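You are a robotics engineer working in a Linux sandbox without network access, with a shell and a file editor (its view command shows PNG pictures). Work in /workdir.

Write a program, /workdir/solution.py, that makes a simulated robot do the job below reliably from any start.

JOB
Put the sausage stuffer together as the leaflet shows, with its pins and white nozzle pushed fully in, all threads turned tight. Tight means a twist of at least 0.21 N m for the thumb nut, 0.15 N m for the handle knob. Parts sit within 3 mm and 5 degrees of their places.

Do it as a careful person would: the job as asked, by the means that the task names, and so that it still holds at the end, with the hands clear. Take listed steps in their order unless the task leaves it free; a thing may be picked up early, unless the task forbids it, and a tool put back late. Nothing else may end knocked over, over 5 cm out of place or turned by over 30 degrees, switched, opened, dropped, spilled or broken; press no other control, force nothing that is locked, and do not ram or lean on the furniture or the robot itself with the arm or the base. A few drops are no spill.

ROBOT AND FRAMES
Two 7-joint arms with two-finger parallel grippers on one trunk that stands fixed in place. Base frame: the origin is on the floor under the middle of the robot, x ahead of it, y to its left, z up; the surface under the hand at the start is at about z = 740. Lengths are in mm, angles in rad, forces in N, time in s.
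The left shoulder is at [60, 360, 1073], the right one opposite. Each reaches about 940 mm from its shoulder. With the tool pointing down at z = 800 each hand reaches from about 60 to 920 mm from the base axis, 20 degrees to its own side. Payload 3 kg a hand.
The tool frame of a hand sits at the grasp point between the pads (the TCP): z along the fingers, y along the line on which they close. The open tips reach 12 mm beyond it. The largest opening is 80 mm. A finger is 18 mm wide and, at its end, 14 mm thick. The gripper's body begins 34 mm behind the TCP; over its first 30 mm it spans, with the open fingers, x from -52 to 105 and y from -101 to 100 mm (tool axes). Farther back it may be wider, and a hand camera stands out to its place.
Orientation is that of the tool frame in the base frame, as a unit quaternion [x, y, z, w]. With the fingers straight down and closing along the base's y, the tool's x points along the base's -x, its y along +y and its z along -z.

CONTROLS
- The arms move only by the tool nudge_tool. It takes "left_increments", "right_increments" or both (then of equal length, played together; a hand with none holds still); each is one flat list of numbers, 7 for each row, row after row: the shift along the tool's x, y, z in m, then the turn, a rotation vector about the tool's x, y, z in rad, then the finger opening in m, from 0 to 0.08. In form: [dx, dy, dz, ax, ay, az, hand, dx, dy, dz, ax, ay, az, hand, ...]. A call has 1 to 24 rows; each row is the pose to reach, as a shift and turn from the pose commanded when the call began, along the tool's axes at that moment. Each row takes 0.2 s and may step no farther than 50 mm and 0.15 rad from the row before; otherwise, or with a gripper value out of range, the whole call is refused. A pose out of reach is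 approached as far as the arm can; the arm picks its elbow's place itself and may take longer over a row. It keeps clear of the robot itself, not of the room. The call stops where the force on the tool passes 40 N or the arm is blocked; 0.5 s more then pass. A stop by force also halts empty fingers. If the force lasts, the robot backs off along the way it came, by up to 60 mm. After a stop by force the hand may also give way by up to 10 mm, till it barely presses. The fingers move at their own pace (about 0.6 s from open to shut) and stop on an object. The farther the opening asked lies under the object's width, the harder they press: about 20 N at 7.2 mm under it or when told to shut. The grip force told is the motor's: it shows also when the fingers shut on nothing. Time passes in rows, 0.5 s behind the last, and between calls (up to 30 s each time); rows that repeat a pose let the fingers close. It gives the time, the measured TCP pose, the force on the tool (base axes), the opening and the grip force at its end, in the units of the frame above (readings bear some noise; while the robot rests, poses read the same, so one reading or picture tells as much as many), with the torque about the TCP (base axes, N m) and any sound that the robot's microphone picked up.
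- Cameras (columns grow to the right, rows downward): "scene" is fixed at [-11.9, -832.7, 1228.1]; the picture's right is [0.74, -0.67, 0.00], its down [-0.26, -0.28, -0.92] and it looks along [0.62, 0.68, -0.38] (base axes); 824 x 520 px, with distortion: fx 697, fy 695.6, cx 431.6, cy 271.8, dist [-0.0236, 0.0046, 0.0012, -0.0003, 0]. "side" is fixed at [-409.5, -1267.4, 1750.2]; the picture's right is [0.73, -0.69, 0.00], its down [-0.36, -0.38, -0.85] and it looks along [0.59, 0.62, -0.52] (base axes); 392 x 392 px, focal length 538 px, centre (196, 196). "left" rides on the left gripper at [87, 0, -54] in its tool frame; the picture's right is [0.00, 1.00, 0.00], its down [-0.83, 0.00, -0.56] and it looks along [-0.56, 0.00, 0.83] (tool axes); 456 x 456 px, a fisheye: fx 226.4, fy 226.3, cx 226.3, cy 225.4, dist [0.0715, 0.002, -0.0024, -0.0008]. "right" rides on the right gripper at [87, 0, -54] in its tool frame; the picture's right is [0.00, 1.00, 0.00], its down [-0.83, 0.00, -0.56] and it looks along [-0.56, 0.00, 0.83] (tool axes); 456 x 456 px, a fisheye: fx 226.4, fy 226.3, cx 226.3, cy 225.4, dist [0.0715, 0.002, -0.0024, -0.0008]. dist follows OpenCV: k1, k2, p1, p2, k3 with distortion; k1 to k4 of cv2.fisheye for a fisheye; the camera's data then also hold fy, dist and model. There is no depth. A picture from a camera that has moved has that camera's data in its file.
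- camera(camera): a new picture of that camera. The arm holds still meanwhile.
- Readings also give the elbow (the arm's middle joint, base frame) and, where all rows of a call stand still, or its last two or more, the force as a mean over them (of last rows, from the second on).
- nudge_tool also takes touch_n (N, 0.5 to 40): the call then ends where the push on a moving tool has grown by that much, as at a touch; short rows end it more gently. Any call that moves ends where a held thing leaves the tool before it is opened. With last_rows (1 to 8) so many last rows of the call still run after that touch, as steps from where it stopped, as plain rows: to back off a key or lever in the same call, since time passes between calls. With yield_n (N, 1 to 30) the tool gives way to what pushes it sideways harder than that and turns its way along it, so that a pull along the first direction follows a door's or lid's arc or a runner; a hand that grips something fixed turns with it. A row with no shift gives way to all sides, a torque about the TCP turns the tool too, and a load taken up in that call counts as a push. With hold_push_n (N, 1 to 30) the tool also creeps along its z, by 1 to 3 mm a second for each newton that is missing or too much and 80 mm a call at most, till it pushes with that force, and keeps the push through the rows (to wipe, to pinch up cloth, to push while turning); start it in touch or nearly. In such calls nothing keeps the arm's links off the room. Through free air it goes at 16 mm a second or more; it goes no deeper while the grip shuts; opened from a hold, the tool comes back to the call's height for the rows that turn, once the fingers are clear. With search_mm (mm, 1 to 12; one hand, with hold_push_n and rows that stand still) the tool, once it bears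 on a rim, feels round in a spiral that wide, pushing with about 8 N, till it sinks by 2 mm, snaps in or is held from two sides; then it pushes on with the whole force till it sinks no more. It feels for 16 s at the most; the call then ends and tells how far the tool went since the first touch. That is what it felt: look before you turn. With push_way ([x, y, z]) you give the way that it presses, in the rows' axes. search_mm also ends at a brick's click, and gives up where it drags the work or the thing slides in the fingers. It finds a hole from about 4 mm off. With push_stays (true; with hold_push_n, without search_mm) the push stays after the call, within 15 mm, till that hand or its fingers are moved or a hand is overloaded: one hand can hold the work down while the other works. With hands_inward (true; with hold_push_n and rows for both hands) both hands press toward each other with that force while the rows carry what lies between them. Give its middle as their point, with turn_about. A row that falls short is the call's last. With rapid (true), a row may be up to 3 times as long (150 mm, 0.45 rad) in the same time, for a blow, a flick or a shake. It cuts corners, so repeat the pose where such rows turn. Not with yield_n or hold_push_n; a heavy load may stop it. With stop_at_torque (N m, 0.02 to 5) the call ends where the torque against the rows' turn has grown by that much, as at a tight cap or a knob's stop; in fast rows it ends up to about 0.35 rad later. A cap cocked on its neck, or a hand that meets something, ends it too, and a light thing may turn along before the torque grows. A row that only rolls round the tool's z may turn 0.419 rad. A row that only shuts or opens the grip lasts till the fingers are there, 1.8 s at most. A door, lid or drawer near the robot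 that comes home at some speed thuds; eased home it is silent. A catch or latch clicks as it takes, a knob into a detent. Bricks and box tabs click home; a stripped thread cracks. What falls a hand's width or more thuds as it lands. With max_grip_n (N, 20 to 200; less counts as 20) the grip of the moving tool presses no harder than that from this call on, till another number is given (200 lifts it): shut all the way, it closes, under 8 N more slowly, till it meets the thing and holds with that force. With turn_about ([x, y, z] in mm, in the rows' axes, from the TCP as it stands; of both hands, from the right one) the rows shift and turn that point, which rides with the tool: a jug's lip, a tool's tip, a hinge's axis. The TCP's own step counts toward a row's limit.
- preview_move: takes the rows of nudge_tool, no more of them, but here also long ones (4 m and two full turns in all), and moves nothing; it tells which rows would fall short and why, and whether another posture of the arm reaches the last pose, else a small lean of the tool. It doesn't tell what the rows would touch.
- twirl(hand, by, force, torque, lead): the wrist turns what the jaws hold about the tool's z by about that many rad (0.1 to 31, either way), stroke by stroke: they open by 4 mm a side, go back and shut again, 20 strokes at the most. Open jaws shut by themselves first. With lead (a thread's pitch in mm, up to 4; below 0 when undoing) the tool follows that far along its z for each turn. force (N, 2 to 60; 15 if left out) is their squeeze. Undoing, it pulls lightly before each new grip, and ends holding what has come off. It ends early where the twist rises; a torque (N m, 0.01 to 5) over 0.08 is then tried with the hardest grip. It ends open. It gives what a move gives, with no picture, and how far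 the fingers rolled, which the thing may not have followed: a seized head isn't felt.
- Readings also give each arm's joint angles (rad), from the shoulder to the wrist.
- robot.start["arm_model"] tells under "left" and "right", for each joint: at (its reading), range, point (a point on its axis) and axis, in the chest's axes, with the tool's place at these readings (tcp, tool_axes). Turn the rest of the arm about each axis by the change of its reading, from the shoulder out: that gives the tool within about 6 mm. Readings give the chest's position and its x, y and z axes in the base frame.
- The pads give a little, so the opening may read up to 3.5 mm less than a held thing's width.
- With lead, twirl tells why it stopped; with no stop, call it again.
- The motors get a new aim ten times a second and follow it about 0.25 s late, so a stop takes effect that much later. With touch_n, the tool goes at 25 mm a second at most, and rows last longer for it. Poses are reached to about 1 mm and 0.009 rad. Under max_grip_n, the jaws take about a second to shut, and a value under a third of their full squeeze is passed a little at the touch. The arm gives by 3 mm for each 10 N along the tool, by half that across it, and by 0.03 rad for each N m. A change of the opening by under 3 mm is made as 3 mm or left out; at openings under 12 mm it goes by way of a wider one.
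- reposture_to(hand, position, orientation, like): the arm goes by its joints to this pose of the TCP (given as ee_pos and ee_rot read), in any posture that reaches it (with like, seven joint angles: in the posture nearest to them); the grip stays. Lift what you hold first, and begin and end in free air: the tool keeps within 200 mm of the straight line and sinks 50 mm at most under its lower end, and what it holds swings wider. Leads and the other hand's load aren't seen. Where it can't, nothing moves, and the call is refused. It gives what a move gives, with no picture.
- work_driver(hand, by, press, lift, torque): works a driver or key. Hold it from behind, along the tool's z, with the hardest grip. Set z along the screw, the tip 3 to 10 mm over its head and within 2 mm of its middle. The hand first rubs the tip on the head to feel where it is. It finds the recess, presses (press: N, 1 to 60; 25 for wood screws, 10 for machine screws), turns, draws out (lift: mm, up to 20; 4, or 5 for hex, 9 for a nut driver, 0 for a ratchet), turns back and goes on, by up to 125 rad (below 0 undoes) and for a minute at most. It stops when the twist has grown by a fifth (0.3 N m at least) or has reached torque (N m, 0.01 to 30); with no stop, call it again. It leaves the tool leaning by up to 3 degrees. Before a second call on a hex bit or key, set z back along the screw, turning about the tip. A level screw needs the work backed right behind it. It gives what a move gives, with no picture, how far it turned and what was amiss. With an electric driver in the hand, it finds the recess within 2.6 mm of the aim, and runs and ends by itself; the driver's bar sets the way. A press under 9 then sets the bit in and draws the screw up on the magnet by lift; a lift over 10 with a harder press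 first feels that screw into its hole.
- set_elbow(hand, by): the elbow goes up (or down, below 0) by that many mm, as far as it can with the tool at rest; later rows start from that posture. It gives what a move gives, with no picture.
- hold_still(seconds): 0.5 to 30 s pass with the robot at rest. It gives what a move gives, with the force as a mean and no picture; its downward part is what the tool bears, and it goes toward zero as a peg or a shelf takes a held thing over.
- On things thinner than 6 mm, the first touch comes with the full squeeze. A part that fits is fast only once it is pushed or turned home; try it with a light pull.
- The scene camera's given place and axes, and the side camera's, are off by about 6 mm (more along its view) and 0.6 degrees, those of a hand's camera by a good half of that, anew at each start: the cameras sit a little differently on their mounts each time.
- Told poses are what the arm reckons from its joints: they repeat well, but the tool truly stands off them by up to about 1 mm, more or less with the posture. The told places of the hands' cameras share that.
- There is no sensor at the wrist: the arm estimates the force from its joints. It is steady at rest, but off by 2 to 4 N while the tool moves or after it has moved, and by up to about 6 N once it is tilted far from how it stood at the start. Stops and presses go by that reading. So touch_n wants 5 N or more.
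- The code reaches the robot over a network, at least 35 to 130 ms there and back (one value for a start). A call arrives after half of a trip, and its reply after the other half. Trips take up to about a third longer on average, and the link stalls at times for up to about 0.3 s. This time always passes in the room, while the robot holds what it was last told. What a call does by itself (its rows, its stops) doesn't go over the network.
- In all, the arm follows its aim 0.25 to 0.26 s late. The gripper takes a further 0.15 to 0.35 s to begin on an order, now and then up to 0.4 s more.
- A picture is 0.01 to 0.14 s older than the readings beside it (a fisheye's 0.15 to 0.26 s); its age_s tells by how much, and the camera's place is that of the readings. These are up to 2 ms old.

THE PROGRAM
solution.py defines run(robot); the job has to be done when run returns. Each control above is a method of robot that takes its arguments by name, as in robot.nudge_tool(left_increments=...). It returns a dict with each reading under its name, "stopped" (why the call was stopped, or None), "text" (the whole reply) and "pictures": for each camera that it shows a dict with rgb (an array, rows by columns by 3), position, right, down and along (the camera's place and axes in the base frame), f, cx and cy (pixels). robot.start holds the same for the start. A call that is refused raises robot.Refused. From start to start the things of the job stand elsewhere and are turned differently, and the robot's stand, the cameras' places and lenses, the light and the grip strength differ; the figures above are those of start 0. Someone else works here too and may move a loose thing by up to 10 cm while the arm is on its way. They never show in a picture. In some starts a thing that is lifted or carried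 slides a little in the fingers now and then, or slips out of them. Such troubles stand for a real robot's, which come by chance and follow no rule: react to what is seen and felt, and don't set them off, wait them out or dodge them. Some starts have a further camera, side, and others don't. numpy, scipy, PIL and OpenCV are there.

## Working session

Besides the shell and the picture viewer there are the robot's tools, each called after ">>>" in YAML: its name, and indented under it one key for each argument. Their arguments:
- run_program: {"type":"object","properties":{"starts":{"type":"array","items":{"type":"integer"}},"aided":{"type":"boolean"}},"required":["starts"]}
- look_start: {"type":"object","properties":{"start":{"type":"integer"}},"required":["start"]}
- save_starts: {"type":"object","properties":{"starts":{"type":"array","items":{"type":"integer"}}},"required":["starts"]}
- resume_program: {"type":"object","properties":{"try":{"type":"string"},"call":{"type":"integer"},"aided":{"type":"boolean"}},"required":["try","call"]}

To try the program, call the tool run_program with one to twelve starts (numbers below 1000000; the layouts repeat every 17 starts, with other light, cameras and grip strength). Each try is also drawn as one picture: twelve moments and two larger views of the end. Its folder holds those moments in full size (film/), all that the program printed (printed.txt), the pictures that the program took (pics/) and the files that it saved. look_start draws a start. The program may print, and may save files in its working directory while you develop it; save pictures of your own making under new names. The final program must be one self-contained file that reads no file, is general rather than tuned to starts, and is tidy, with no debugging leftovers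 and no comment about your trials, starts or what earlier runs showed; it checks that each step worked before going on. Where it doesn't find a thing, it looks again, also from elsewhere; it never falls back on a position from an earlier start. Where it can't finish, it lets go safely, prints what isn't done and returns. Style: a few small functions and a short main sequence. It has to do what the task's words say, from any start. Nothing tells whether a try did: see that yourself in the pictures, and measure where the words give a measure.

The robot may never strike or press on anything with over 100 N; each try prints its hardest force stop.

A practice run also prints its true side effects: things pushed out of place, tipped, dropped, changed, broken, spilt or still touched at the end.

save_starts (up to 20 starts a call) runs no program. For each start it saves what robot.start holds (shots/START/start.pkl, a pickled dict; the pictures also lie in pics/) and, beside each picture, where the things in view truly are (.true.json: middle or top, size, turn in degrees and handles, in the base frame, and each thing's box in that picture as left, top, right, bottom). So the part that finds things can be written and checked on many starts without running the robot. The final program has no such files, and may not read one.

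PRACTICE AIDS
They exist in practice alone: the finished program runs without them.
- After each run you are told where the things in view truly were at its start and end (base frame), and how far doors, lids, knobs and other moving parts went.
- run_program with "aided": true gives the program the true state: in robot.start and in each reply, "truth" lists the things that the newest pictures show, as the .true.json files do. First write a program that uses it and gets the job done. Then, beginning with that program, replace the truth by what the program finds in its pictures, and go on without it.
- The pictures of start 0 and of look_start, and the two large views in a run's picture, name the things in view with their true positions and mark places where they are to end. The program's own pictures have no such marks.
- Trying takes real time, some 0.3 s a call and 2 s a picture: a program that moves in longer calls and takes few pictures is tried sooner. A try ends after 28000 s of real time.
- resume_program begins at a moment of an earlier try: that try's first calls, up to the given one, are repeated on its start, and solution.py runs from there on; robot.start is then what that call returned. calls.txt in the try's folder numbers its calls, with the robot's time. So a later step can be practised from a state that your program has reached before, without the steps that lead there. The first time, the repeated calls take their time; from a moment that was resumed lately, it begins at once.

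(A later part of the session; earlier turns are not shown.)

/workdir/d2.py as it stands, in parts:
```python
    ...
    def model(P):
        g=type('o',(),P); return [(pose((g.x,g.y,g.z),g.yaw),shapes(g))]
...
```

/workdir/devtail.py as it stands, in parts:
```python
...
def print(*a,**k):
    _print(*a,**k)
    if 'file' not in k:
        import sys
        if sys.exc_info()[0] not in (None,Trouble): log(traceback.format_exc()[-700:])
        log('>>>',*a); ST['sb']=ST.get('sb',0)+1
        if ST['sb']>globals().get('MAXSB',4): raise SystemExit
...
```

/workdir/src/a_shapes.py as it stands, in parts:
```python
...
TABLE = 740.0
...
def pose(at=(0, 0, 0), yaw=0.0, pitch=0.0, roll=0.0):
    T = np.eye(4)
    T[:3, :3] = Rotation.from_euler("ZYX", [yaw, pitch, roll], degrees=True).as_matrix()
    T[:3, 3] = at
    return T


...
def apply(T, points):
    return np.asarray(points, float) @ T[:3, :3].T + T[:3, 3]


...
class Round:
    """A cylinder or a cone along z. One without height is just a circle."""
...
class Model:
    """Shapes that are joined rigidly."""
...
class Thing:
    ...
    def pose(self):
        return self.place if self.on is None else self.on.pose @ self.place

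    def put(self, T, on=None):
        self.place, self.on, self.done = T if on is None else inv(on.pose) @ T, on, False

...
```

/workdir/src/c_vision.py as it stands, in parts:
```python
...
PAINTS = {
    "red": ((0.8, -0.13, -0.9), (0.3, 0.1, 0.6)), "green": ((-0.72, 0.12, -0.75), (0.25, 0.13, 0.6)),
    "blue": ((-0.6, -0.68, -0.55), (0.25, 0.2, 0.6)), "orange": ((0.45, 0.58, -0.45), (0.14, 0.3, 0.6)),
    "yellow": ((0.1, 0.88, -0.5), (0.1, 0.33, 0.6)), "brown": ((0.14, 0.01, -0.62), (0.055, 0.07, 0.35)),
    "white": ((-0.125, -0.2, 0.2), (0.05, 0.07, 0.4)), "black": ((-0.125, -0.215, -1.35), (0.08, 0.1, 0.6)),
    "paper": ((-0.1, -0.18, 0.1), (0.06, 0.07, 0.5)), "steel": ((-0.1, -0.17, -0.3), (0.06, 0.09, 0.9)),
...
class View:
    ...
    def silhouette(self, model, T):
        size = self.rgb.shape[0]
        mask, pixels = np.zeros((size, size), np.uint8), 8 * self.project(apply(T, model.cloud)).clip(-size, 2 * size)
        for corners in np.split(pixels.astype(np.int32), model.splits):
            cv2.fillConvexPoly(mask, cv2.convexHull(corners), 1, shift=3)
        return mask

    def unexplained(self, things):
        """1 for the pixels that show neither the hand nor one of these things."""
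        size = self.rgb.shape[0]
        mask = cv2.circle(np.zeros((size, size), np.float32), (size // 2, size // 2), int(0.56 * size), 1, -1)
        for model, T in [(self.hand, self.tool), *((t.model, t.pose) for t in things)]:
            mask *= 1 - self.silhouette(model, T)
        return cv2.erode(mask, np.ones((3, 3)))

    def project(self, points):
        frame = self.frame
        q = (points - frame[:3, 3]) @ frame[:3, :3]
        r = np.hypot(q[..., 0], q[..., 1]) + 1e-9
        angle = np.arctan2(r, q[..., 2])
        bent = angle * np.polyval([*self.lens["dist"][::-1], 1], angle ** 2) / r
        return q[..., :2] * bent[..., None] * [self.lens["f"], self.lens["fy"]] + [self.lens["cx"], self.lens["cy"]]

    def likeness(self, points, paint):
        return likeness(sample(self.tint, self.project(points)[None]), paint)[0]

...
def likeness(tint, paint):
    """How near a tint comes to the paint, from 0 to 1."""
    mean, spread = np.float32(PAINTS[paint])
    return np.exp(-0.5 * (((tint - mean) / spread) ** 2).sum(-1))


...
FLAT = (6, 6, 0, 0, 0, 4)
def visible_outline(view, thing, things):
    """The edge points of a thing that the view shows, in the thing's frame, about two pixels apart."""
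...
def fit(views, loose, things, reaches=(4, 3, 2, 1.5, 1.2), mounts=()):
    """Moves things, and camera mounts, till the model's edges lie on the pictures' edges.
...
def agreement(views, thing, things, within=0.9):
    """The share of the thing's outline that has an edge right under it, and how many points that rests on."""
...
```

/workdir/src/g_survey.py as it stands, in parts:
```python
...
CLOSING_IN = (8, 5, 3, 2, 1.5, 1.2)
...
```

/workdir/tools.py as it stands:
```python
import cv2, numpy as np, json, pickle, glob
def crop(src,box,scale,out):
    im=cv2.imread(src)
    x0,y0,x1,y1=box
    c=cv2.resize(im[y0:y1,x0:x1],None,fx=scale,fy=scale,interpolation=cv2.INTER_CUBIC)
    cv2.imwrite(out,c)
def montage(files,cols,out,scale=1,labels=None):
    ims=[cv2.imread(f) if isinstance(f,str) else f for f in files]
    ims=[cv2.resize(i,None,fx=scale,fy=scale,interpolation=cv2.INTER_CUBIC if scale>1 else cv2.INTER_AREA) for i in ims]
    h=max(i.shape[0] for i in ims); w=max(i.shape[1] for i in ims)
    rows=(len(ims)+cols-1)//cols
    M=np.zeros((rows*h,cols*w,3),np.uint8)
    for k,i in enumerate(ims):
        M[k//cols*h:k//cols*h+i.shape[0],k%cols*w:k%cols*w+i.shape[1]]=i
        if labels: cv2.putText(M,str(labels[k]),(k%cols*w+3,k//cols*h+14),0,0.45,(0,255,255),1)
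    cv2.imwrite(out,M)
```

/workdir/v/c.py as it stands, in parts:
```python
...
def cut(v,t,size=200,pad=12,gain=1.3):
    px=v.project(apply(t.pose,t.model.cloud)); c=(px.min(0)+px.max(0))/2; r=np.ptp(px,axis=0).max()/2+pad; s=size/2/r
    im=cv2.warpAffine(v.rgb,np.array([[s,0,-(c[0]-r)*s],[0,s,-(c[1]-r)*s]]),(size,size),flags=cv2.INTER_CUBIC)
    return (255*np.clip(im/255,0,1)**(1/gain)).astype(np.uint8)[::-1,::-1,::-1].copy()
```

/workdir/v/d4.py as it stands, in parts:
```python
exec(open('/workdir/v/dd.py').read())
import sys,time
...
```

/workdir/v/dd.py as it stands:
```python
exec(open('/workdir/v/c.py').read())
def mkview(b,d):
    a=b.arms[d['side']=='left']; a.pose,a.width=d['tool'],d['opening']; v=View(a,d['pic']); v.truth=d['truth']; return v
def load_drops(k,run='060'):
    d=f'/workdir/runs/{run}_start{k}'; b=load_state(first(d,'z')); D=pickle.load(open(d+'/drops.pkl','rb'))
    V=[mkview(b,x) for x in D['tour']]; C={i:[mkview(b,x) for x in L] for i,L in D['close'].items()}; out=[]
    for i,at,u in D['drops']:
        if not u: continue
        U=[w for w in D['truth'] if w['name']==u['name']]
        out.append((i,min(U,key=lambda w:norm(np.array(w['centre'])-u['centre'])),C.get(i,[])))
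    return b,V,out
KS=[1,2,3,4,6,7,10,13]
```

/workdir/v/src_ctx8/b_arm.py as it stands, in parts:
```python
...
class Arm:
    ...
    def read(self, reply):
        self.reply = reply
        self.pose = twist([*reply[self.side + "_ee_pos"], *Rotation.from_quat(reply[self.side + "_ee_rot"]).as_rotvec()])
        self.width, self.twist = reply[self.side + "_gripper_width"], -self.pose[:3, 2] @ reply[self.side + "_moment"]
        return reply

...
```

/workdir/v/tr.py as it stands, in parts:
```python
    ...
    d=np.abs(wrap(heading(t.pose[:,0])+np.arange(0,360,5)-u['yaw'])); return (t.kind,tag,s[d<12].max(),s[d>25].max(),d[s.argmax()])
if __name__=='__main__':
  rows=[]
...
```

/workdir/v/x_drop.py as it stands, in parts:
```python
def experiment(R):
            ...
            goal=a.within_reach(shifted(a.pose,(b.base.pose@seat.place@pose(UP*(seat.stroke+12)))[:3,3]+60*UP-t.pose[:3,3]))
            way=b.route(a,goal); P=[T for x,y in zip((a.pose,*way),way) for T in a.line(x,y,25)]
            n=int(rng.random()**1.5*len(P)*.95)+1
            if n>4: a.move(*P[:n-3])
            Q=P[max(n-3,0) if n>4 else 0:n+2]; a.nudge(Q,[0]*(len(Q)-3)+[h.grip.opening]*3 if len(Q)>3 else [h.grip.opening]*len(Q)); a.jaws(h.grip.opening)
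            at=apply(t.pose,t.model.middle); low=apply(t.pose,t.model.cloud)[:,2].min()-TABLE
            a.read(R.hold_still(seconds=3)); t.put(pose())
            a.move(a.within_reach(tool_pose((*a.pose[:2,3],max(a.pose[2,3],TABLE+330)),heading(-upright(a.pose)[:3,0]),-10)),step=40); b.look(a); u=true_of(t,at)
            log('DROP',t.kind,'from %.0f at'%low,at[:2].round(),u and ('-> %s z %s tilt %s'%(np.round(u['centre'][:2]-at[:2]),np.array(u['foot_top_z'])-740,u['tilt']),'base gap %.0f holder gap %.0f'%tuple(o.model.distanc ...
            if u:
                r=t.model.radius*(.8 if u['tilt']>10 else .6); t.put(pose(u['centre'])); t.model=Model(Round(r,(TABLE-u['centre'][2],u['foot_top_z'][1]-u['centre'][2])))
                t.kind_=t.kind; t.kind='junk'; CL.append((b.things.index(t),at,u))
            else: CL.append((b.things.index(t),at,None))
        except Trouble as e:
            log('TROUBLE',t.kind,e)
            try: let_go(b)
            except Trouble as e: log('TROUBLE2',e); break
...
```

>>> run_program:
  starts: [0,1,2,3,4,5,6,7,10,11,12,13]
  aided: true

```text
start 0: the program ran to its end; ended at 558 s after 315 calls; force stops 0; side effects: none; picture: runs/061_start0/film.png
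truly, at the start (base frame, mm): stuffer base middle [636.0, -150.0, 768.0], turned -90.0 degrees; column middle [728.0, 148.0, 834.0], turned -109.0 degrees; lock pin middle [516.0, -224.0, 748.0], turned -177.0 degrees; column middle [710.0, 96.0, 834.0], turned -109.0 degrees; lock pin middle [435.0, -8.0, 748.0], turned 150.0 degrees; stuffer barrel middle [634.0, -367.0, 797.0], turned 118.0 degrees; wide nozzle middle [646.0, 126.0, 770.0], turned -91.0 degrees; plunger middle [551.0, -572.0, 850.0], turned -177.0 degrees; barrel cover middle [476.0, -403.0, 754.0], turned -132.0 degrees; cross bar middle [583.0, 258.0, 746.0], turned 7.0 degrees; plunger handle middle [465.0, 115.0, 748.0], turned 150.0 degrees; narrow nozzle middle [692.0, 46.0, 827.0], turned -109.0 degrees; thumb nut middle [497.0, -21.0, 751.0], turned -103.0 degrees; thumb nut middle [759.0, -83.0, 751.0], turned -55.0 degrees; handle knob middle [473.0, -93.0, 752.0], turned 7.0 degrees; parts holder middle [676.0, 113.0, 767.0], turned -109.0 degrees
truly, at the end (base frame, mm): stuffer base middle [636.0, -150.0, 768.0], turned -90.0 degrees; column middle [728.0, 148.0, 834.0], turned -107.0 degrees; lock pin middle [516.0, -224.0, 748.0], turned -177.0 degrees; column middle [710.0, 95.0, 834.0], turned -110.0 degrees; lock pin middle [435.0, -8.0, 748.0], turned 150.0 degrees; stuffer barrel middle [763.0, -238.0, 782.0], turned 145.0 degrees; wide nozzle middle [648.0, 129.0, 770.0], turned -17.0 degrees; plunger middle [570.0, -478.0, 850.0], turned -177.0 degrees; barrel cover middle [636.0, -162.0, 775.0], turned -136.0 degrees; cross bar middle [591.0, 96.0, 772.0], turned 29.0 degrees; plunger handle middle [464.0, 115.0, 748.0], turned 150.0 degrees; narrow nozzle middle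 [692.0, 46.0, 828.0], turned -116.0 degrees; thumb nut middle [592.0, -93.0, 767.0], turned 63.0 degrees; thumb nut middle [965.0, -398.0, 753.0], turned 158.0 degrees; handle knob middle [823.0, -48.0, 753.0], turned 126.0 degrees; parts holder middle [676.0, 113.0, 767.0], turned -110.0 degrees

start 1: the program ran to its end; ended at 578 s after 325 calls; force stops 0; side effects: stuff plunger was dropped, not set down; stuff column was dropped, not set down; stuff column was dropped, not set down; picture: runs/061_start1/film.png
truly, at the start (base frame, mm): stuffer base middle [672.0, -140.0, 768.0], turned -88.0 degrees; column middle [717.0, 186.0, 834.0], turned -62.0 degrees; lock pin middle [783.0, -255.0, 748.0], turned -177.0 degrees; column middle [742.0, 137.0, 834.0], turned -62.0 degrees; lock pin middle [520.0, -208.0, 748.0], turned -161.0 degrees; stuffer barrel middle [785.0, -389.0, 797.0], turned 152.0 degrees; wide nozzle middle [677.0, 112.0, 770.0], turned -44.0 degrees; plunger middle [774.0, -552.0, 850.0], turned -82.0 degrees; barrel cover middle [625.0, -469.0, 754.0], turned -129.0 degrees; cross bar middle [580.0, 130.0, 746.0], turned -90.0 degrees; plunger handle middle [511.0, 185.0, 748.0], turned -112.0 degrees; narrow nozzle middle [767.0, 90.0, 827.0], turned -62.0 degrees; thumb nut middle [469.0, 60.0, 751.0], turned 55.0 degrees; thumb nut middle [550.0, -277.0, 751.0], turned 175.0 degrees; handle knob middle [483.0, -311.0, 752.0], turned 136.0 degrees; parts holder middle [707.0, 125.0, 767.0], turned -62.0 degrees
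truly, at the end (base frame, mm): stuffer base middle [672.0, -140.0, 768.0], turned -88.0 degrees; column middle [595.0, 51.0, 763.0], turned -66.0 degrees; lock pin middle [783.0, -255.0, 748.0], turned -177.0 degrees; column middle [533.0, -95.0, 755.0], turned 124.0 degrees; lock pin middle [505.0, -227.0, 748.0], turned -171.0 degrees; stuffer barrel middle [689.0, -136.0, 819.0], turned 155.0 degrees; wide nozzle middle [672.0, 124.0, 773.0], turned 41.0 degrees; plunger middle [749.0, -451.0, 850.0], turned -82.0 degrees; barrel cover middle [621.0, -466.0, 754.0], turned -129.0 degrees; cross bar middle [580.0, 130.0, 746.0], turned -90.0 degrees; plunger handle middle [543.0, 124.0, 748.0], turned -96.0 degrees; narrow nozzle middle [648.0, 19.0, 761.0], turned 169.0 degrees; thumb nut middle [626.0, 0.0, 751.0], turned -37.0 degrees; thumb nut middle [606.0, -328.0, 751.0], turned -175.0 degrees; handle knob middle [483.0, -311.0, 752.0], turned 136.0 degrees; parts holder middle [707.0, 125.0, 767.0], turned -63.0 degrees

start 2: the program ran to its end; ended at 135 s after 79 calls; force stops 0; side effects: stuff nut on the floor; picture: runs/061_start2/film.png
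truly, at the start (base frame, mm): stuffer base middle [626.0, -168.0, 768.0], turned 125.0 degrees; column middle [715.0, 171.0, 834.0], turned -126.0 degrees; lock pin middle [436.0, -143.0, 748.0], turned 122.0 degrees; column middle [683.0, 126.0, 834.0], turned -126.0 degrees; lock pin middle [444.0, -287.0, 748.0], turned -96.0 degrees; stuffer barrel middle [468.0, -535.0, 797.0], turned 155.0 degrees; wide nozzle middle [631.0, 173.0, 770.0], turned -108.0 degrees; plunger middle [645.0, -419.0, 850.0], turned -77.0 degrees; barrel cover middle [430.0, -363.0, 754.0], turned -90.0 degrees; cross bar middle [454.0, 139.0, 746.0], turned -76.0 degrees; plunger handle middle [374.0, 102.0, 748.0], turned -99.0 degrees; narrow nozzle middle [652.0, 83.0, 827.0], turned -126.0 degrees; thumb nut middle [394.0, -16.0, 751.0], turned 4.0 degrees; thumb nut middle [376.0, -245.0, 751.0], turned 106.0 degrees; handle knob middle [631.0, -605.0, 752.0], turned 139.0 degrees; leaflet middle [892.0, -233.0, 873.0], turned -92.0 degrees
truly, at the end (base frame, mm): stuffer base middle [626.0, -168.0, 768.0], turned 125.0 degrees; column middle [715.0, 171.0, 834.0], turned -126.0 degrees; lock pin middle [436.0, -143.0, 748.0], turned 122.0 degrees; column middle [683.0, 126.0, 834.0], turned -126.0 degrees; lock pin middle [444.0, -287.0, 748.0], turned -96.0 degrees; stuffer barrel middle [468.0, -535.0, 797.0], turned 155.0 degrees; wide nozzle middle [631.0, 173.0, 770.0], turned -108.0 degrees; plunger middle [645.0, -419.0, 850.0], turned -77.0 degrees; barrel cover middle [620.0, -173.0, 771.0], turned -91.0 degrees; cross bar middle [454.0, 139.0, 746.0], turned -76.0 degrees; plunger handle middle [374.0, 102.0, 748.0], turned -99.0 degrees; narrow nozzle middle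 [652.0, 83.0, 827.0], turned -126.0 degrees; thumb nut middle [774.0, 540.0, 11.0], turned -77.0 degrees; thumb nut middle [376.0, -245.0, 751.0], turned 106.0 degrees; handle knob middle [427.0, -363.0, 753.0], turned -146.0 degrees; parts holder middle [656.0, 152.0, 767.0], turned -126.0 degrees
    return _nx.concatenate(arrs, 0, dtype=dtype, casting=casting)
           ~~~~~~~~~~~~~~~^^^^^^^^^^^^^^^^^^^^^^^^^^^^^^^^^^^^^^^
ValueError: need at least one array to concatenate

start 3: the program ran to its end; ended at 609 s after 323 calls; force stops 0; side effects: none; picture: runs/061_start3/film.png
truly, at the start (base frame, mm): stuffer base middle [679.0, -23.0, 768.0], turned -175.0 degrees; column middle [767.0, 331.0, 834.0], turned -86.0 degrees; lock pin middle [660.0, 144.0, 748.0], turned -111.0 degrees; column middle [770.0, 277.0, 834.0], turned -86.0 degrees; lock pin middle [508.0, -87.0, 748.0], turned -176.0 degrees; stuffer barrel middle [734.0, -260.0, 797.0], turned 140.0 degrees; wide nozzle middle [700.0, 279.0, 770.0], turned -68.0 degrees; plunger middle [633.0, -487.0, 850.0], turned -130.0 degrees; barrel cover middle [569.0, -200.0, 754.0], turned 64.0 degrees; cross bar middle [560.0, 303.0, 746.0], turned 105.0 degrees; plunger handle middle [462.0, 80.0, 748.0], turned -110.0 degrees; narrow nozzle middle [774.0, 224.0, 827.0], turned -86.0 degrees; thumb nut middle [418.0, -334.0, 751.0], turned -104.0 degrees; thumb nut middle [505.0, -312.0, 751.0], turned 120.0 degrees; handle knob middle [473.0, -255.0, 752.0], turned -11.0 degrees; parts holder middle [733.0, 279.0, 767.0], turned -86.0 degrees
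truly, at the end (base frame, mm): stuffer base middle [679.0, -23.0, 768.0], turned -175.0 degrees; column middle [767.0, 332.0, 834.0], turned -86.0 degrees; lock pin middle [631.0, 99.0, 748.0], turned -112.0 degrees; column middle [770.0, 277.0, 834.0], turned -86.0 degrees; lock pin middle [508.0, -87.0, 748.0], turned -176.0 degrees; stuffer barrel middle [710.0, -227.0, 797.0], turned 122.0 degrees; wide nozzle middle [700.0, 279.0, 770.0], turned -68.0 degrees; plunger middle [646.0, -489.0, 850.0], turned -130.0 degrees; barrel cover middle [582.0, -128.0, 763.0], turned 41.0 degrees; cross bar middle [620.0, 356.0, 746.0], turned 106.0 degrees; plunger handle middle [623.0, -24.0, 770.0], turned -86.0 degrees; narrow nozzle middle [775.0, 224.0, 827.0], turned -86.0 degrees; thumb nut middle [418.0, -334.0, 751.0], turned -104.0 degrees; thumb nut middle [504.0, -312.0, 751.0], turned 121.0 degrees; handle knob middle [619.0, -144.0, 769.0], turned -131.0 degrees; leaflet middle [928.0, -48.0, 873.0], turned -90.0 degrees

start 4: the program ran to its end; ended at 568 s after 319 calls; force stops 0; side effects: stuff column was dropped, not set down; stuff column was dropped, not set down; stuff plunger was dropped, not set down; picture: runs/061_start4/film.png
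truly, at the start (base frame, mm): stuffer base middle [552.0, -14.0, 768.0], turned -171.0 degrees; column middle [686.0, 276.0, 834.0], turned -102.0 degrees; lock pin middle [431.0, 132.0, 748.0], turned -62.0 degrees; column middle [675.0, 222.0, 834.0], turned -102.0 degrees; lock pin middle [580.0, 116.0, 748.0], turned 85.0 degrees; stuffer barrel middle [575.0, -247.0, 797.0], turned 8.0 degrees; wide nozzle middle [608.0, 244.0, 770.0], turned -83.0 degrees; plunger middle [667.0, -421.0, 850.0], turned -65.0 degrees; barrel cover middle [430.0, -297.0, 754.0], turned 171.0 degrees; cross bar middle [521.0, 269.0, 746.0], turned 87.0 degrees; plunger handle middle [430.0, 225.0, 748.0], turned 43.0 degrees; narrow nozzle middle [664.0, 170.0, 827.0], turned -102.0 degrees; thumb nut middle [419.0, -196.0, 751.0], turned -114.0 degrees; thumb nut middle [359.0, -189.0, 751.0], turned -90.0 degrees; handle knob middle [579.0, -421.0, 752.0], turned 156.0 degrees; leaflet middle [857.0, -119.0, 873.0], turned -98.0 degrees
truly, at the end (base frame, mm): stuffer base middle [552.0, -14.0, 768.0], turned -171.0 degrees; column middle [601.0, 72.0, 763.0], turned -11.0 degrees; lock pin middle [445.0, 23.0, 764.0], turned -62.0 degrees; column middle [742.0, 12.0, 747.0], turned -166.0 degrees; lock pin middle [559.0, 130.0, 748.0], turned 65.0 degrees; stuffer barrel middle [669.0, -282.0, 777.0], turned 72.0 degrees; wide nozzle middle [608.0, 244.0, 770.0], turned -83.0 degrees; plunger middle [582.0, -127.0, 850.0], turned -65.0 degrees; barrel cover middle [470.0, -209.0, 761.0], turned -165.0 degrees; cross bar middle [521.0, 269.0, 746.0], turned 87.0 degrees; plunger handle middle [450.0, 182.0, 748.0], turned 38.0 degrees; narrow nozzle middle [664.0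, 170.0, 827.0], turned -101.0 degrees; thumb nut middle [412.0, -196.0, 752.0], turned -122.0 degrees; thumb nut middle [376.0, -281.0, 751.0], turned -95.0 degrees; handle knob middle [552.0, -31.0, 768.0], turned 157.0 degrees; parts holder middle [639.0, 235.0, 767.0], turned -102.0 degrees

start 5: the program ran to its end; ended at 586 s after 315 calls; force stops 0; side effects: none; picture: runs/061_start5/film.png
truly, at the start (base frame, mm): stuffer base middle [739.0, -25.0, 768.0], turned -96.0 degrees; column middle [752.0, 324.0, 834.0], turned -73.0 degrees; lock pin middle [619.0, -256.0, 748.0], turned 59.0 degrees; column middle [769.0, 272.0, 834.0], turned -73.0 degrees; lock pin middle [589.0, 370.0, 748.0], turned -88.0 degrees; stuffer barrel middle [751.0, -321.0, 797.0], turned 15.0 degrees; wide nozzle middle [700.0, 258.0, 770.0], turned -54.0 degrees; plunger middle [883.0, -371.0, 850.0], turned -69.0 degrees; barrel cover middle [613.0, -517.0, 754.0], turned -8.0 degrees; cross bar middle [873.0, 230.0, 746.0], turned -91.0 degrees; plunger handle middle [590.0, 71.0, 748.0], turned 114.0 degrees; narrow nozzle middle [784.0, 221.0, 827.0], turned -73.0 degrees; thumb nut middle [556.0, -60.0, 751.0], turned -6.0 degrees; thumb nut middle [556.0, -195.0, 751.0], turned -147.0 degrees; handle knob middle [539.0, -398.0, 752.0], turned -82.0 degrees; parts holder middle [731.0, 266.0, 767.0], turned -73.0 degrees
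truly, at the end (base frame, mm): stuffer base middle [739.0, -25.0, 768.0], turned -96.0 degrees; column middle [752.0, 325.0, 834.0], turned -76.0 degrees; lock pin middle [619.0, -256.0, 748.0], turned 59.0 degrees; column middle [769.0, 272.0, 834.0], turned -73.0 degrees; lock pin middle [710.0, 120.0, 748.0], turned -102.0 degrees; stuffer barrel middle [846.0, -338.0, 777.0], turned 92.0 degrees; wide nozzle middle [700.0, 258.0, 770.0], turned -54.0 degrees; plunger middle [927.0, -390.0, 850.0], turned -70.0 degrees; barrel cover middle [649.0, -122.0, 765.0], turned -2.0 degrees; cross bar middle [873.0, 230.0, 746.0], turned -91.0 degrees; plunger handle middle [564.0, 16.0, 748.0], turned 63.0 degrees; narrow nozzle middle [729.0, -41.0, 813.0], turned -73.0 degrees; thumb nut middle [609.0, -21.0, 751.0], turned -97.0 degrees; thumb nut middle [591.0, -131.0, 751.0], turned 85.0 degrees; handle knob middle [604.0, -185.0, 752.0], turned -165.0 degrees; leaflet middle [1006.0, 52.0, 873.0], turned -90.0 degrees

start 6: the program ran to its end; ended at 407 s after 238 calls; force stops 0; side effects: stuff plunger was dropped, not set down; stuff barrel was dropped, not set down; stuff bar was dropped, not set down; picture: runs/061_start6/film.png
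truly, at the start (base frame, mm): stuffer base middle [709.0, -75.0, 768.0], turned -86.0 degrees; column middle [828.0, 233.0, 834.0], turned -93.0 degrees; lock pin middle [565.0, -221.0, 748.0], turned 70.0 degrees; column middle [825.0, 178.0, 834.0], turned -93.0 degrees; lock pin middle [853.0, -191.0, 748.0], turned -97.0 degrees; stuffer barrel middle [819.0, -367.0, 797.0], turned -77.0 degrees; wide nozzle middle [756.0, 189.0, 770.0], turned -75.0 degrees; plunger middle [508.0, -426.0, 850.0], turned 13.0 degrees; barrel cover middle [684.0, -336.0, 754.0], turned 177.0 degrees; cross bar middle [635.0, 224.0, 746.0], turned -83.0 degrees; plunger handle middle [540.0, 177.0, 748.0], turned -33.0 degrees; narrow nozzle middle [823.0, 125.0, 827.0], turned -93.0 degrees; thumb nut middle [545.0, -31.0, 751.0], turned -103.0 degrees; thumb nut middle [654.0, -243.0, 751.0], turned -101.0 degrees; handle knob middle [849.0, -457.0, 752.0], turned -121.0 degrees; parts holder middle [788.0, 185.0, 767.0], turned -93.0 degrees
truly, at the end (base frame, mm):

start 7: the program ran to its end; ended at 515 s after 282 calls; force stops 0; side effects: none; picture: runs/061_start7/film.png
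truly, at the start (base frame, mm): stuffer base middle [740.0, -74.0, 768.0], turned 106.0 degrees; column middle [785.0, 253.0, 834.0], turned -102.0 degrees; lock pin middle [578.0, -41.0, 748.0], turned -101.0 degrees; column middle [773.0, 199.0, 834.0], turned -102.0 degrees; lock pin middle [478.0, 44.0, 748.0], turned -176.0 degrees; stuffer barrel middle [624.0, -341.0, 797.0], turned -18.0 degrees; wide nozzle middle [706.0, 221.0, 770.0], turned -83.0 degrees; plunger middle [800.0, -375.0, 850.0], turned 97.0 degrees; barrel cover middle [589.0, -487.0, 754.0], turned -77.0 degrees; cross bar middle [578.0, 241.0, 746.0], turned 87.0 degrees; plunger handle middle [486.0, 279.0, 748.0], turned 10.0 degrees; narrow nozzle middle [762.0, 148.0, 827.0], turned -102.0 degrees; thumb nut middle [814.0, -249.0, 751.0], turned 81.0 degrees; thumb nut middle [600.0, -229.0, 751.0], turned 104.0 degrees; handle knob middle [489.0, -159.0, 752.0], turned -158.0 degrees; parts holder middle [738.0, 212.0, 767.0], turned -102.0 degrees
truly, at the end (base frame, mm): stuffer base middle [740.0, -74.0, 768.0], turned 106.0 degrees; column middle [486.0, -97.0, 750.0], turned 108.0 degrees; lock pin middle [581.0, -39.0, 748.0], turned -90.0 degrees; column middle [820.0, -57.0, 765.0], turned 6.0 degrees; lock pin middle [478.0, 44.0, 748.0], turned -176.0 degrees; stuffer barrel middle [632.0, -99.0, 783.0], turned -123.0 degrees; wide nozzle middle [706.0, 221.0, 770.0], turned -83.0 degrees; plunger middle [799.0, -375.0, 850.0], turned 97.0 degrees; barrel cover middle [828.0, -298.0, 765.0], turned -107.0 degrees; cross bar middle [578.0, 241.0, 746.0], turned 87.0 degrees; plunger handle middle [506.0, 225.0, 753.0], turned 56.0 degrees; narrow nozzle middle [591.0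, 79.0, 752.0], turned 107.0 degrees; thumb nut middle [821.0, -249.0, 752.0], turned 78.0 degrees; thumb nut middle [599.0, -228.0, 751.0], turned 103.0 degrees; handle knob middle [478.0, -162.0, 752.0], turned -157.0 degrees; leaflet middle [1001.0, -36.0, 873.0], turned -84.0 degrees

start 10: the program ran to its end; ended at 140 s after 80 calls; force stops 0; side effects: stuff handle on the floor; picture: runs/061_start10/film.png
truly, at the start (base frame, mm): stuffer base middle [664.0, -31.0, 768.0], turned 56.0 degrees; column middle [752.0, 317.0, 834.0], turned -78.0 degrees; lock pin middle [480.0, 135.0, 748.0], turned 10.0 degrees; column middle [763.0, 264.0, 834.0], turned -78.0 degrees; lock pin middle [438.0, 60.0, 748.0], turned -94.0 degrees; stuffer barrel middle [726.0, -277.0, 797.0], turned 79.0 degrees; wide nozzle middle [693.0, 256.0, 770.0], turned -59.0 degrees; plunger middle [549.0, -415.0, 850.0], turned -116.0 degrees; barrel cover middle [540.0, -262.0, 754.0], turned 8.0 degrees; cross bar middle [583.0, 253.0, 746.0], turned -90.0 degrees; plunger handle middle [503.0, 306.0, 748.0], turned -90.0 degrees; narrow nozzle middle [774.0, 212.0, 827.0], turned -78.0 degrees; thumb nut middle [486.0, -146.0, 751.0], turned 0.0 degrees; thumb nut middle [418.0, -152.0, 751.0], turned 62.0 degrees; handle knob middle [829.0, -360.0, 752.0], turned -170.0 degrees; parts holder middle [726.0, 261.0, 767.0], turned -78.0 degrees
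truly, at the end (base frame, mm): stuffer base middle [664.0, -31.0, 768.0], turned 56.0 degrees; column middle [752.0, 317.0, 834.0], turned -78.0 degrees; lock pin middle [480.0, 135.0, 748.0], turned 10.0 degrees; column middle [763.0, 264.0, 834.0], turned -78.0 degrees; lock pin middle [438.0, 60.0, 748.0], turned -94.0 degrees; stuffer barrel middle [726.0, -277.0, 797.0], turned 79.0 degrees; wide nozzle middle [693.0, 256.0, 770.0], turned -59.0 degrees; plunger middle [572.0, -334.0, 762.0], turned 132.0 degrees; barrel cover middle [539.0, -263.0, 754.0], turned 7.0 degrees; cross bar middle [583.0, 253.0, 746.0], turned -90.0 degrees; plunger handle middle [237.0, 200.0, 8.0], turned 108.0 degrees; narrow nozzle middle [774.0, 212.0, 827.0], turned -78.0 degrees; thumb nut middle [486.0, -146.0, 751.0], turned 0.0 degrees; thumb nut middle [418.0, -152.0, 751.0], turned 62.0 degrees; handle knob middle [688.0, -38.0, 769.0], turned -101.0 degrees; parts holder middle [726.0, 261.0, 767.0], turned -78.0 degrees
    return _nx.concatenate(arrs, 0, dtype=dtype, casting=casting)
           ~~~~~~~~~~~~~~~^^^^^^^^^^^^^^^^^^^^^^^^^^^^^^^^^^^^^^^
ValueError: need at least one array to concatenate

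start 11: the program ran to its end; ended at 538 s after 291 calls; force stops 0; side effects: none; picture: runs/061_start11/film.png
truly, at the start (base frame, mm): stuffer base middle [743.0, -62.0, 768.0], turned -82.0 degrees; column middle [822.0, 279.0, 834.0], turned -106.0 degrees; lock pin middle [498.0, 21.0, 748.0], turned 134.0 degrees; column middle [807.0, 226.0, 834.0], turned -106.0 degrees; lock pin middle [580.0, -119.0, 748.0], turned 162.0 degrees; stuffer barrel middle [784.0, -356.0, 797.0], turned 26.0 degrees; wide nozzle middle [742.0, 253.0, 770.0], turned -88.0 degrees; plunger middle [761.0, -536.0, 850.0], turned 9.0 degrees; barrel cover middle [538.0, -223.0, 754.0], turned -90.0 degrees; cross bar middle [599.0, 245.0, 746.0], turned -79.0 degrees; plunger handle middle [590.0, 67.0, 748.0], turned 39.0 degrees; narrow nozzle middle [792.0, 175.0, 827.0], turned -106.0 degrees; thumb nut middle [505.0, -95.0, 751.0], turned -110.0 degrees; thumb nut middle [581.0, -17.0, 751.0], turned -78.0 degrees; handle knob middle [530.0, -381.0, 752.0], turned -8.0 degrees
truly, at the end (base frame, mm): stuffer base middle [743.0, -62.0, 768.0], turned -82.0 degrees; column middle [799.0, 118.0, 750.0], turned 155.0 degrees; lock pin middle [513.0, 23.0, 749.0], turned 180.0 degrees; column middle [600.0, 36.0, 763.0], turned -138.0 degrees; lock pin middle [618.0, -133.0, 749.0], turned -146.0 degrees; stuffer barrel middle [785.0, -359.0, 797.0], turned 27.0 degrees; wide nozzle middle [742.0, 252.0, 770.0], turned -90.0 degrees; plunger middle [744.0, -230.0, 850.0], turned -61.0 degrees; barrel cover middle [538.0, -223.0, 754.0], turned -90.0 degrees; cross bar middle [624.0, 188.0, 746.0], turned -68.0 degrees; plunger handle middle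 [582.0, 66.0, 748.0], turned 37.0 degrees; narrow nozzle middle [791.0, 88.0, 752.0], turned 77.0 degrees; thumb nut middle [564.0, -97.0, 751.0], turned -90.0 degrees; thumb nut middle [581.0, -17.0, 751.0], turned -78.0 degrees; handle knob middle [564.0, -332.0, 752.0], turned -8.0 degrees; parts holder middle [772.0, 242.0, 767.0], turned -106.0 degrees

start 12: the program ran to its end; ended at 576 s after 313 calls; force stops 0; side effects: none; picture: runs/061_start12/film.png
truly, at the start (base frame, mm): stuffer base middle [701.0, -156.0, 768.0], turned -90.0 degrees; column middle [711.0, 137.0, 834.0], turned -83.0 degrees; lock pin middle [476.0, -256.0, 748.0], turned -109.0 degrees; column middle [718.0, 82.0, 834.0], turned -83.0 degrees; lock pin middle [465.0, -4.0, 748.0], turned -72.0 degrees; stuffer barrel middle [708.0, -432.0, 797.0], turned 109.0 degrees; wide nozzle middle [648.0, 81.0, 770.0], turned -65.0 degrees; plunger middle [705.0, -595.0, 850.0], turned -30.0 degrees; barrel cover middle [523.0, -376.0, 754.0], turned -81.0 degrees; cross bar middle [514.0, 139.0, 746.0], turned -126.0 degrees; plunger handle middle [652.0, 260.0, 748.0], turned -76.0 degrees; narrow nozzle middle [724.0, 29.0, 827.0], turned -83.0 degrees; thumb nut middle [518.0, -99.0, 751.0], turned -80.0 degrees; thumb nut middle [534.0, -187.0, 751.0], turned -88.0 degrees; handle knob middle [429.0, -364.0, 752.0], turned -108.0 degrees; parts holder middle [680.0, 83.0, 767.0], turned -83.0 degrees
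truly, at the end (base frame, mm): stuffer base middle [701.0, -156.0, 768.0], turned -90.0 degrees; column middle [704.0, -54.0, 884.0], turned -87.0 degrees; lock pin middle [531.0, -274.0, 748.0], turned -177.0 degrees; column middle [562.0, 29.0, 751.0], turned 85.0 degrees; lock pin middle [467.0, -11.0, 748.0], turned -109.0 degrees; stuffer barrel middle [692.0, -424.0, 797.0], turned 85.0 degrees; wide nozzle middle [648.0, 84.0, 770.0], turned -57.0 degrees; plunger middle [612.0, -60.0, 771.0], turned 49.0 degrees; barrel cover middle [625.0, -310.0, 762.0], turned -77.0 degrees; cross bar middle [520.0, 141.0, 746.0], turned -126.0 degrees; plunger handle middle [667.0, 181.0, 759.0], turned -86.0 degrees; narrow nozzle middle [638.0, -17.0, 752.0], turned -86.0 degrees; thumb nut middle [518.0, -99.0, 751.0], turned -80.0 degrees; thumb nut middle [534.0, -187.0, 751.0], turned -88.0 degrees; handle knob middle [429.0, -364.0, 752.0], turned -108.0 degrees; parts holder middle [680.0, 84.0, 767.0], turned -84.0 degrees

start 13: the program ran to its end; ended at 408 s after 225 calls; force stops 0; side effects: none; picture: runs/061_start13/film.png
truly, at the start (base frame, mm): stuffer base middle [683.0, -142.0, 768.0], turned -89.0 degrees; column middle [759.0, 180.0, 834.0], turned -113.0 degrees; lock pin middle [473.0, -99.0, 748.0], turned 133.0 degrees; column middle [737.0, 129.0, 834.0], turned -113.0 degrees; lock pin middle [493.0, -303.0, 748.0], turned -171.0 degrees; stuffer barrel middle [698.0, -351.0, 797.0], turned -79.0 degrees; wide nozzle middle [675.0, 164.0, 770.0], turned -95.0 degrees; plunger middle [612.0, -477.0, 850.0], turned 9.0 degrees; barrel cover middle [452.0, -422.0, 754.0], turned -145.0 degrees; cross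 bar middle [569.0, 112.0, 746.0], turned 93.0 degrees; plunger handle middle [462.0, 134.0, 748.0], turned 144.0 degrees; narrow nozzle middle [716.0, 81.0, 827.0], turned -113.0 degrees; thumb nut middle [546.0, -203.0, 751.0], turned -73.0 degrees; thumb nut middle [620.0, -560.0, 751.0], turned 135.0 degrees; handle knob middle [873.0, -363.0, 752.0], turned -78.0 degrees; parts holder middle [704.0, 149.0, 767.0], turned -113.0 degrees
truly, at the end (base frame, mm): stuffer base middle [683.0, -142.0, 768.0], turned -89.0 degrees; column middle [758.0, 180.0, 834.0], turned -113.0 degrees; lock pin middle [471.0, -99.0, 748.0], turned 138.0 degrees; column middle [743.0, 127.0, 834.0], turned -113.0 degrees; lock pin middle [493.0, -303.0, 748.0], turned -171.0 degrees; stuffer barrel middle [597.0, -262.0, 789.0], turned -147.0 degrees; wide nozzle middle [675.0, 164.0, 770.0], turned -95.0 degrees; plunger middle [614.0, -478.0, 850.0], turned 9.0 degrees; barrel cover middle [714.0, -199.0, 788.0], turned -137.0 degrees; cross bar middle [591.0, -131.0, 772.0], turned 157.0 degrees; plunger handle middle [514.0, 55.0, 753.0], turned 97.0 degrees; narrow nozzle middle [716.0, 81.0, 827.0], turned -113.0 degrees; thumb nut middle [546.0, -203.0, 751.0], turned -73.0 degrees; thumb nut middle [620.0, -560.0, 751.0], turned 135.0 degrees; handle knob middle [873.0, -363.0, 752.0], turned -78.0 degrees
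```

```bash
cd /workdir && export OMP_NUM_THREADS=1 && cat v/q.py | head -30; sed -i "s/def load_drops(k,run='060')/def load_drops(k,run='061')/; s/^KS=.*/KS=[0,1,3,4,5,6,7,11,12,13]/" v/dd.py && grep -h "TROUBLE\|!!" runs/061_start*/log.txt | cut -c1-150 | grep -v "sound\|heard\|thud" | head; cat > v/e1.py <<'E'
exec(open('/workdir/v/dd.py').read())
from tools import montage
ims=[];lab=[]
for k in KS:
    b,V,L=load_drops(k)
    for i,u,C in L:
        t=b.things[i]
        if t.kind in('nut','knob') and C and (u['tilt']>5 or u['foot_top_z'][0]>742 or k<2):
            t.put(pose(np.array(u['centre'])-t.model.middle))
            for v in C: ims.append(cut(v,t,120,8)); lab.append('%d t%d z%d'%(k,u['tilt'],u['foot_top_z'][0]-740))
montage(ims,9,'v/m.png',1,lab); print(len(ims))
E
python v/e1.py
```

```text
exec(open('/workdir/sim.py').read().split("if __name__")[0])
def why(b,arm,T,opening,ignore):
    r=[(round(b.with_things([b.base,t]).room(arm,T,opening,[b.base]+list(ignore) if t is not b.base else ignore)),t.kind) for t in b.things if t not in ignore]
    return 'strain %.2f'%arm.strain(T),sorted(r)[:3]
def upto(b,kind):
    for seat in SEATS:
        if seat.kind==kind: return b
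        t=next(t for t in b.loose() if t.kind==seat.kind); t.put(b.base.pose@seat.place,b.base)
77 TROUBLE nut the nut is no longer where it was
83 TROUBLE knob the nut is no longer where it was
176 TROUBLE pin the nut is no longer where it was
117 TROUBLE cover the pin is no longer where it was
80 TROUBLE barrel the barrel is no longer where it was
137 TROUBLE bar the bar is no longer where it was
191 TROUBLE nut the nut is no longer where it was
151 TROUBLE plunger the plunger is no longer where it was
124    !! nudge_tool left joints allow a turn about the tool's z of: [3.665, -3.316] | stopped in row 5 (left hand): the held thing left the tool; the
124 TROUBLE nut the left arm stopped: stopped in row 5 (left hand): the held thing left the tool; the commanded pose is now the measured oneTraceback (most recent call last):
  File "/workdir/v/e1.py", line 5, in <module>
    b,V,L=load_drops(k)
          ~~~~~~~~~~^^^
  File "<string>", line 10, in load_drops
ValueError: min() iterable argument is empty
```

```bash
cd /workdir && export OMP_NUM_THREADS=1 && sed -i "s/U=\[w for w in D\['truth'\] if w\['name'\]==u\['name'\]\]/U=[w for w in D['truth'] if w['name']==u['name']] or [u]/" v/dd.py && python v/e1.py
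```

```text
27
```

View /workdir/v/m.png

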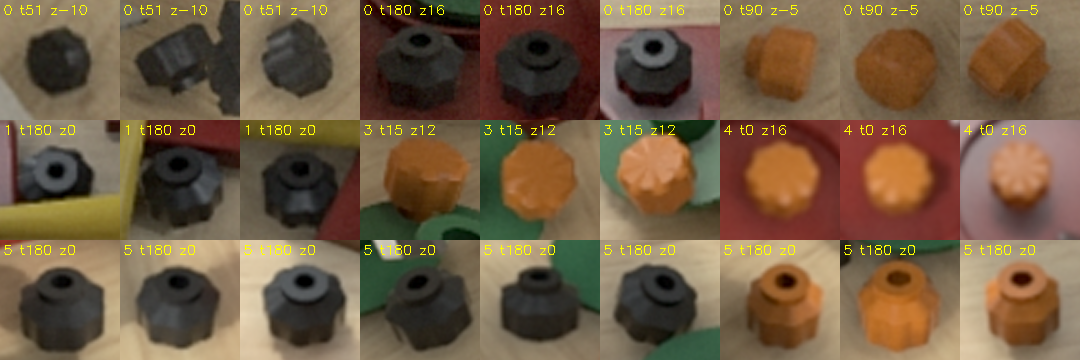

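```bash
cd /workdir && export OMP_NUM_THREADS=1 && cat > v/e2.py <<'E'
exec(open('/workdir/v/dd.py').read())
from scipy.optimize import minimize
# shape of nut and knob from upside-down ones
b,V,L=load_drops(5)
for i,u,C in L:
    t=b.things[i]
    if t.kind not in('nut','knob') or u['tilt']<170: continue
    P=['black','metal'] if t.kind=='nut' else ['orange']
    pat=[np.tanh(6*np.max([likeness(v.tint,p) for p in P],0)**.5-2.5)*v.unexplained([]) for v in C]
    def f(x):
        m=Model(Round(x[2],(0,x[3])),Round((x[2],x[4]),(x[3],x[5])),Round(x[6],(x[5],x[7])))
        T=pose((x[0],x[1],TABLE+x[7]),roll=180)
        return -sum((v.silhouette(m,T)*p).sum() for v,p in zip(C,pat))
    x0=np.array([*u['centre'][:2],8,3,14,9,15,22]); r=minimize(f,x0,method='Nelder-Mead',options=dict(initial_simplex=np.vstack([x0,x0+1.5*np.eye(8)]),maxfev=900))
    print(t.kind,u['centre'],u['size'] if 'size' in u else '',r.x.round(1),r.fun)
E
python v/e2.py
```

```text
nut [609.0, -21.0, 751.0] [32.0, 32.0, 22.0] [606.1 -20.6   5.9   8.   15.7   9.8   7.1  24.9] -1984.629638671875
nut [591.0, -131.0, 751.0] [32.0, 32.0, 22.0] [ 588.8 -132.8    8.7    5.9   15.9   12.3   -0.7   27.7] -1434.4564208984375
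knob [604.0, -185.0, 752.0] [28.0, 28.0, 24.0] [ 603.1 -185.4    9.3    4.    14.3    9.5   11.1   24.2] -1960.5299072265625
```

```bash
cd /workdir && export OMP_NUM_THREADS=1 && cat > v/e2.py <<'E'
exec(open('/workdir/v/dd.py').read())
from tools import montage
def cut2(v,t,img,size=150,pad=8,pts=None):
    px=v.project(apply(t.pose,t.model.cloud)); c=(px.min(0)+px.max(0))/2; r=np.ptp(px,axis=0).max()/2+pad; s=size/2/r
    A=np.array([[s,0,-(c[0]-r)*s],[0,s,-(c[1]-r)*s]])
    im=np.clip(cv2.warpAffine(img.astype(np.float32),A,(size,size),flags=cv2.INTER_CUBIC),0,255).astype(np.uint8)
    im=(np.dstack([im]*3) if im.ndim==2 else im)[...,::-1].copy()
    if pts is not None:
        for p in v.project(pts)@A[:,:2].T+A[:,2]: cv2.circle(im,tuple(int(round(x)) for x in p),0,(0,255,0),-1)
    return im[::-1,::-1].copy()
if __name__=='__main__':
  ims=[]
  for k in (5,0):
    b,V,L=load_drops(k)
    for i,u,C in L:
        t=b.things[i]
        if t.kind not in('nut','knob') or u['tilt']<170: continue
        R,H=(15.5,21.7) if t.kind=='nut' else (13.8,23.5)
        t.model=Model(Round(8.5,(0,3.5)),Round((8.5,R-1),(3.5,9)),Round(R,(9,H)),Round(3.5,(0,0)))
        t.put(pose((*u['centre'][:2],u['foot_top_z'][1]),roll=180)); fit(C,{t:FLAT},[t],CLOSING_IN[1:])
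        print(t.kind,t.pose[:3,3],u['centre'],agreement(C,t,[t]))
        P=['black'] if t.kind=='nut' else ['orange']
        for v in C: ims.append(cut2(v,t,255*(v.rgb/255)**.7,pts=apply(t.pose,visible_outline(v,t,[t])[0])))
        for v in C: ims.append(cut2(v,t,128+127*np.tanh(6*np.max([likeness(v.tint,p) for p in P],0)**.5-2.5)))
  montage(ims,6,'v/m.png',1)
E
python v/e2.py
```

```text
nut [609.45 -20.88 762.  ] [609.0, -21.0, 751.0] (np.float64(0.3227577225814329), 578)
nut [ 590.08 -131.48  762.  ] [591.0, -131.0, 751.0] (np.float64(0.2899677698460508), 574)
knob [ 603.24 -184.27  764.  ] [604.0, -185.0, 752.0] (np.float64(0.3948798231642463), 534)
nut [592.13 -94.47 778.  ] [592.0, -93.0, 767.0] (np.float64(0.4033355972957895), 678)
```

View /workdir/v/m.png

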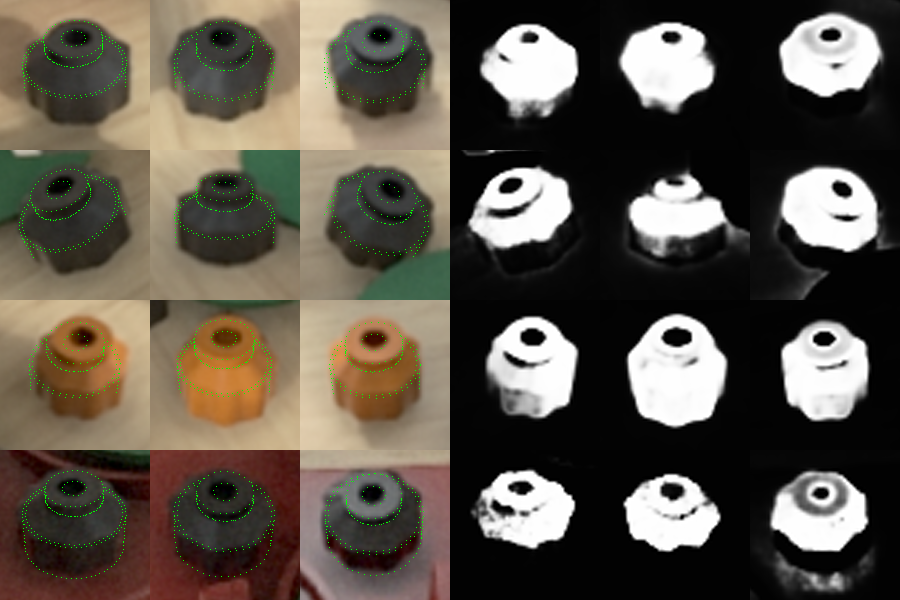

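```bash
cd /workdir && export OMP_NUM_THREADS=1 && cat > v/e3.py <<'E'
exec(open('/workdir/v/e2.py').read().split("if __name")[0])
ims=[]
PAINTS['dark']=((-0.03,-0.08,-1.9),(0.16,0.18,0.55))
for run,ks in (('061',(0,1,5,6,7,11)),('060',(1,2,3,4,7,10,13))):
  for k in ks:
    b,V,L=load_drops(k,run)
    for i,u,C in L:
        t=b.things[i]
        if t.kind!='nut' or not C: continue
        t.put(pose(np.array(u['centre'])-t.model.middle)); v=C[-1]
        ims.append(cut2(v,t,255*(v.rgb/255)**.7,90))
        ims.append(cut2(v,t,128+127*np.tanh(6*np.max([likeness(v.tint,p) for p in ('black','dark')],0)**.5-2.5),90))
montage(ims,12,'v/m.png',1)
E
python v/e3.py
```

```text
(no output)
```

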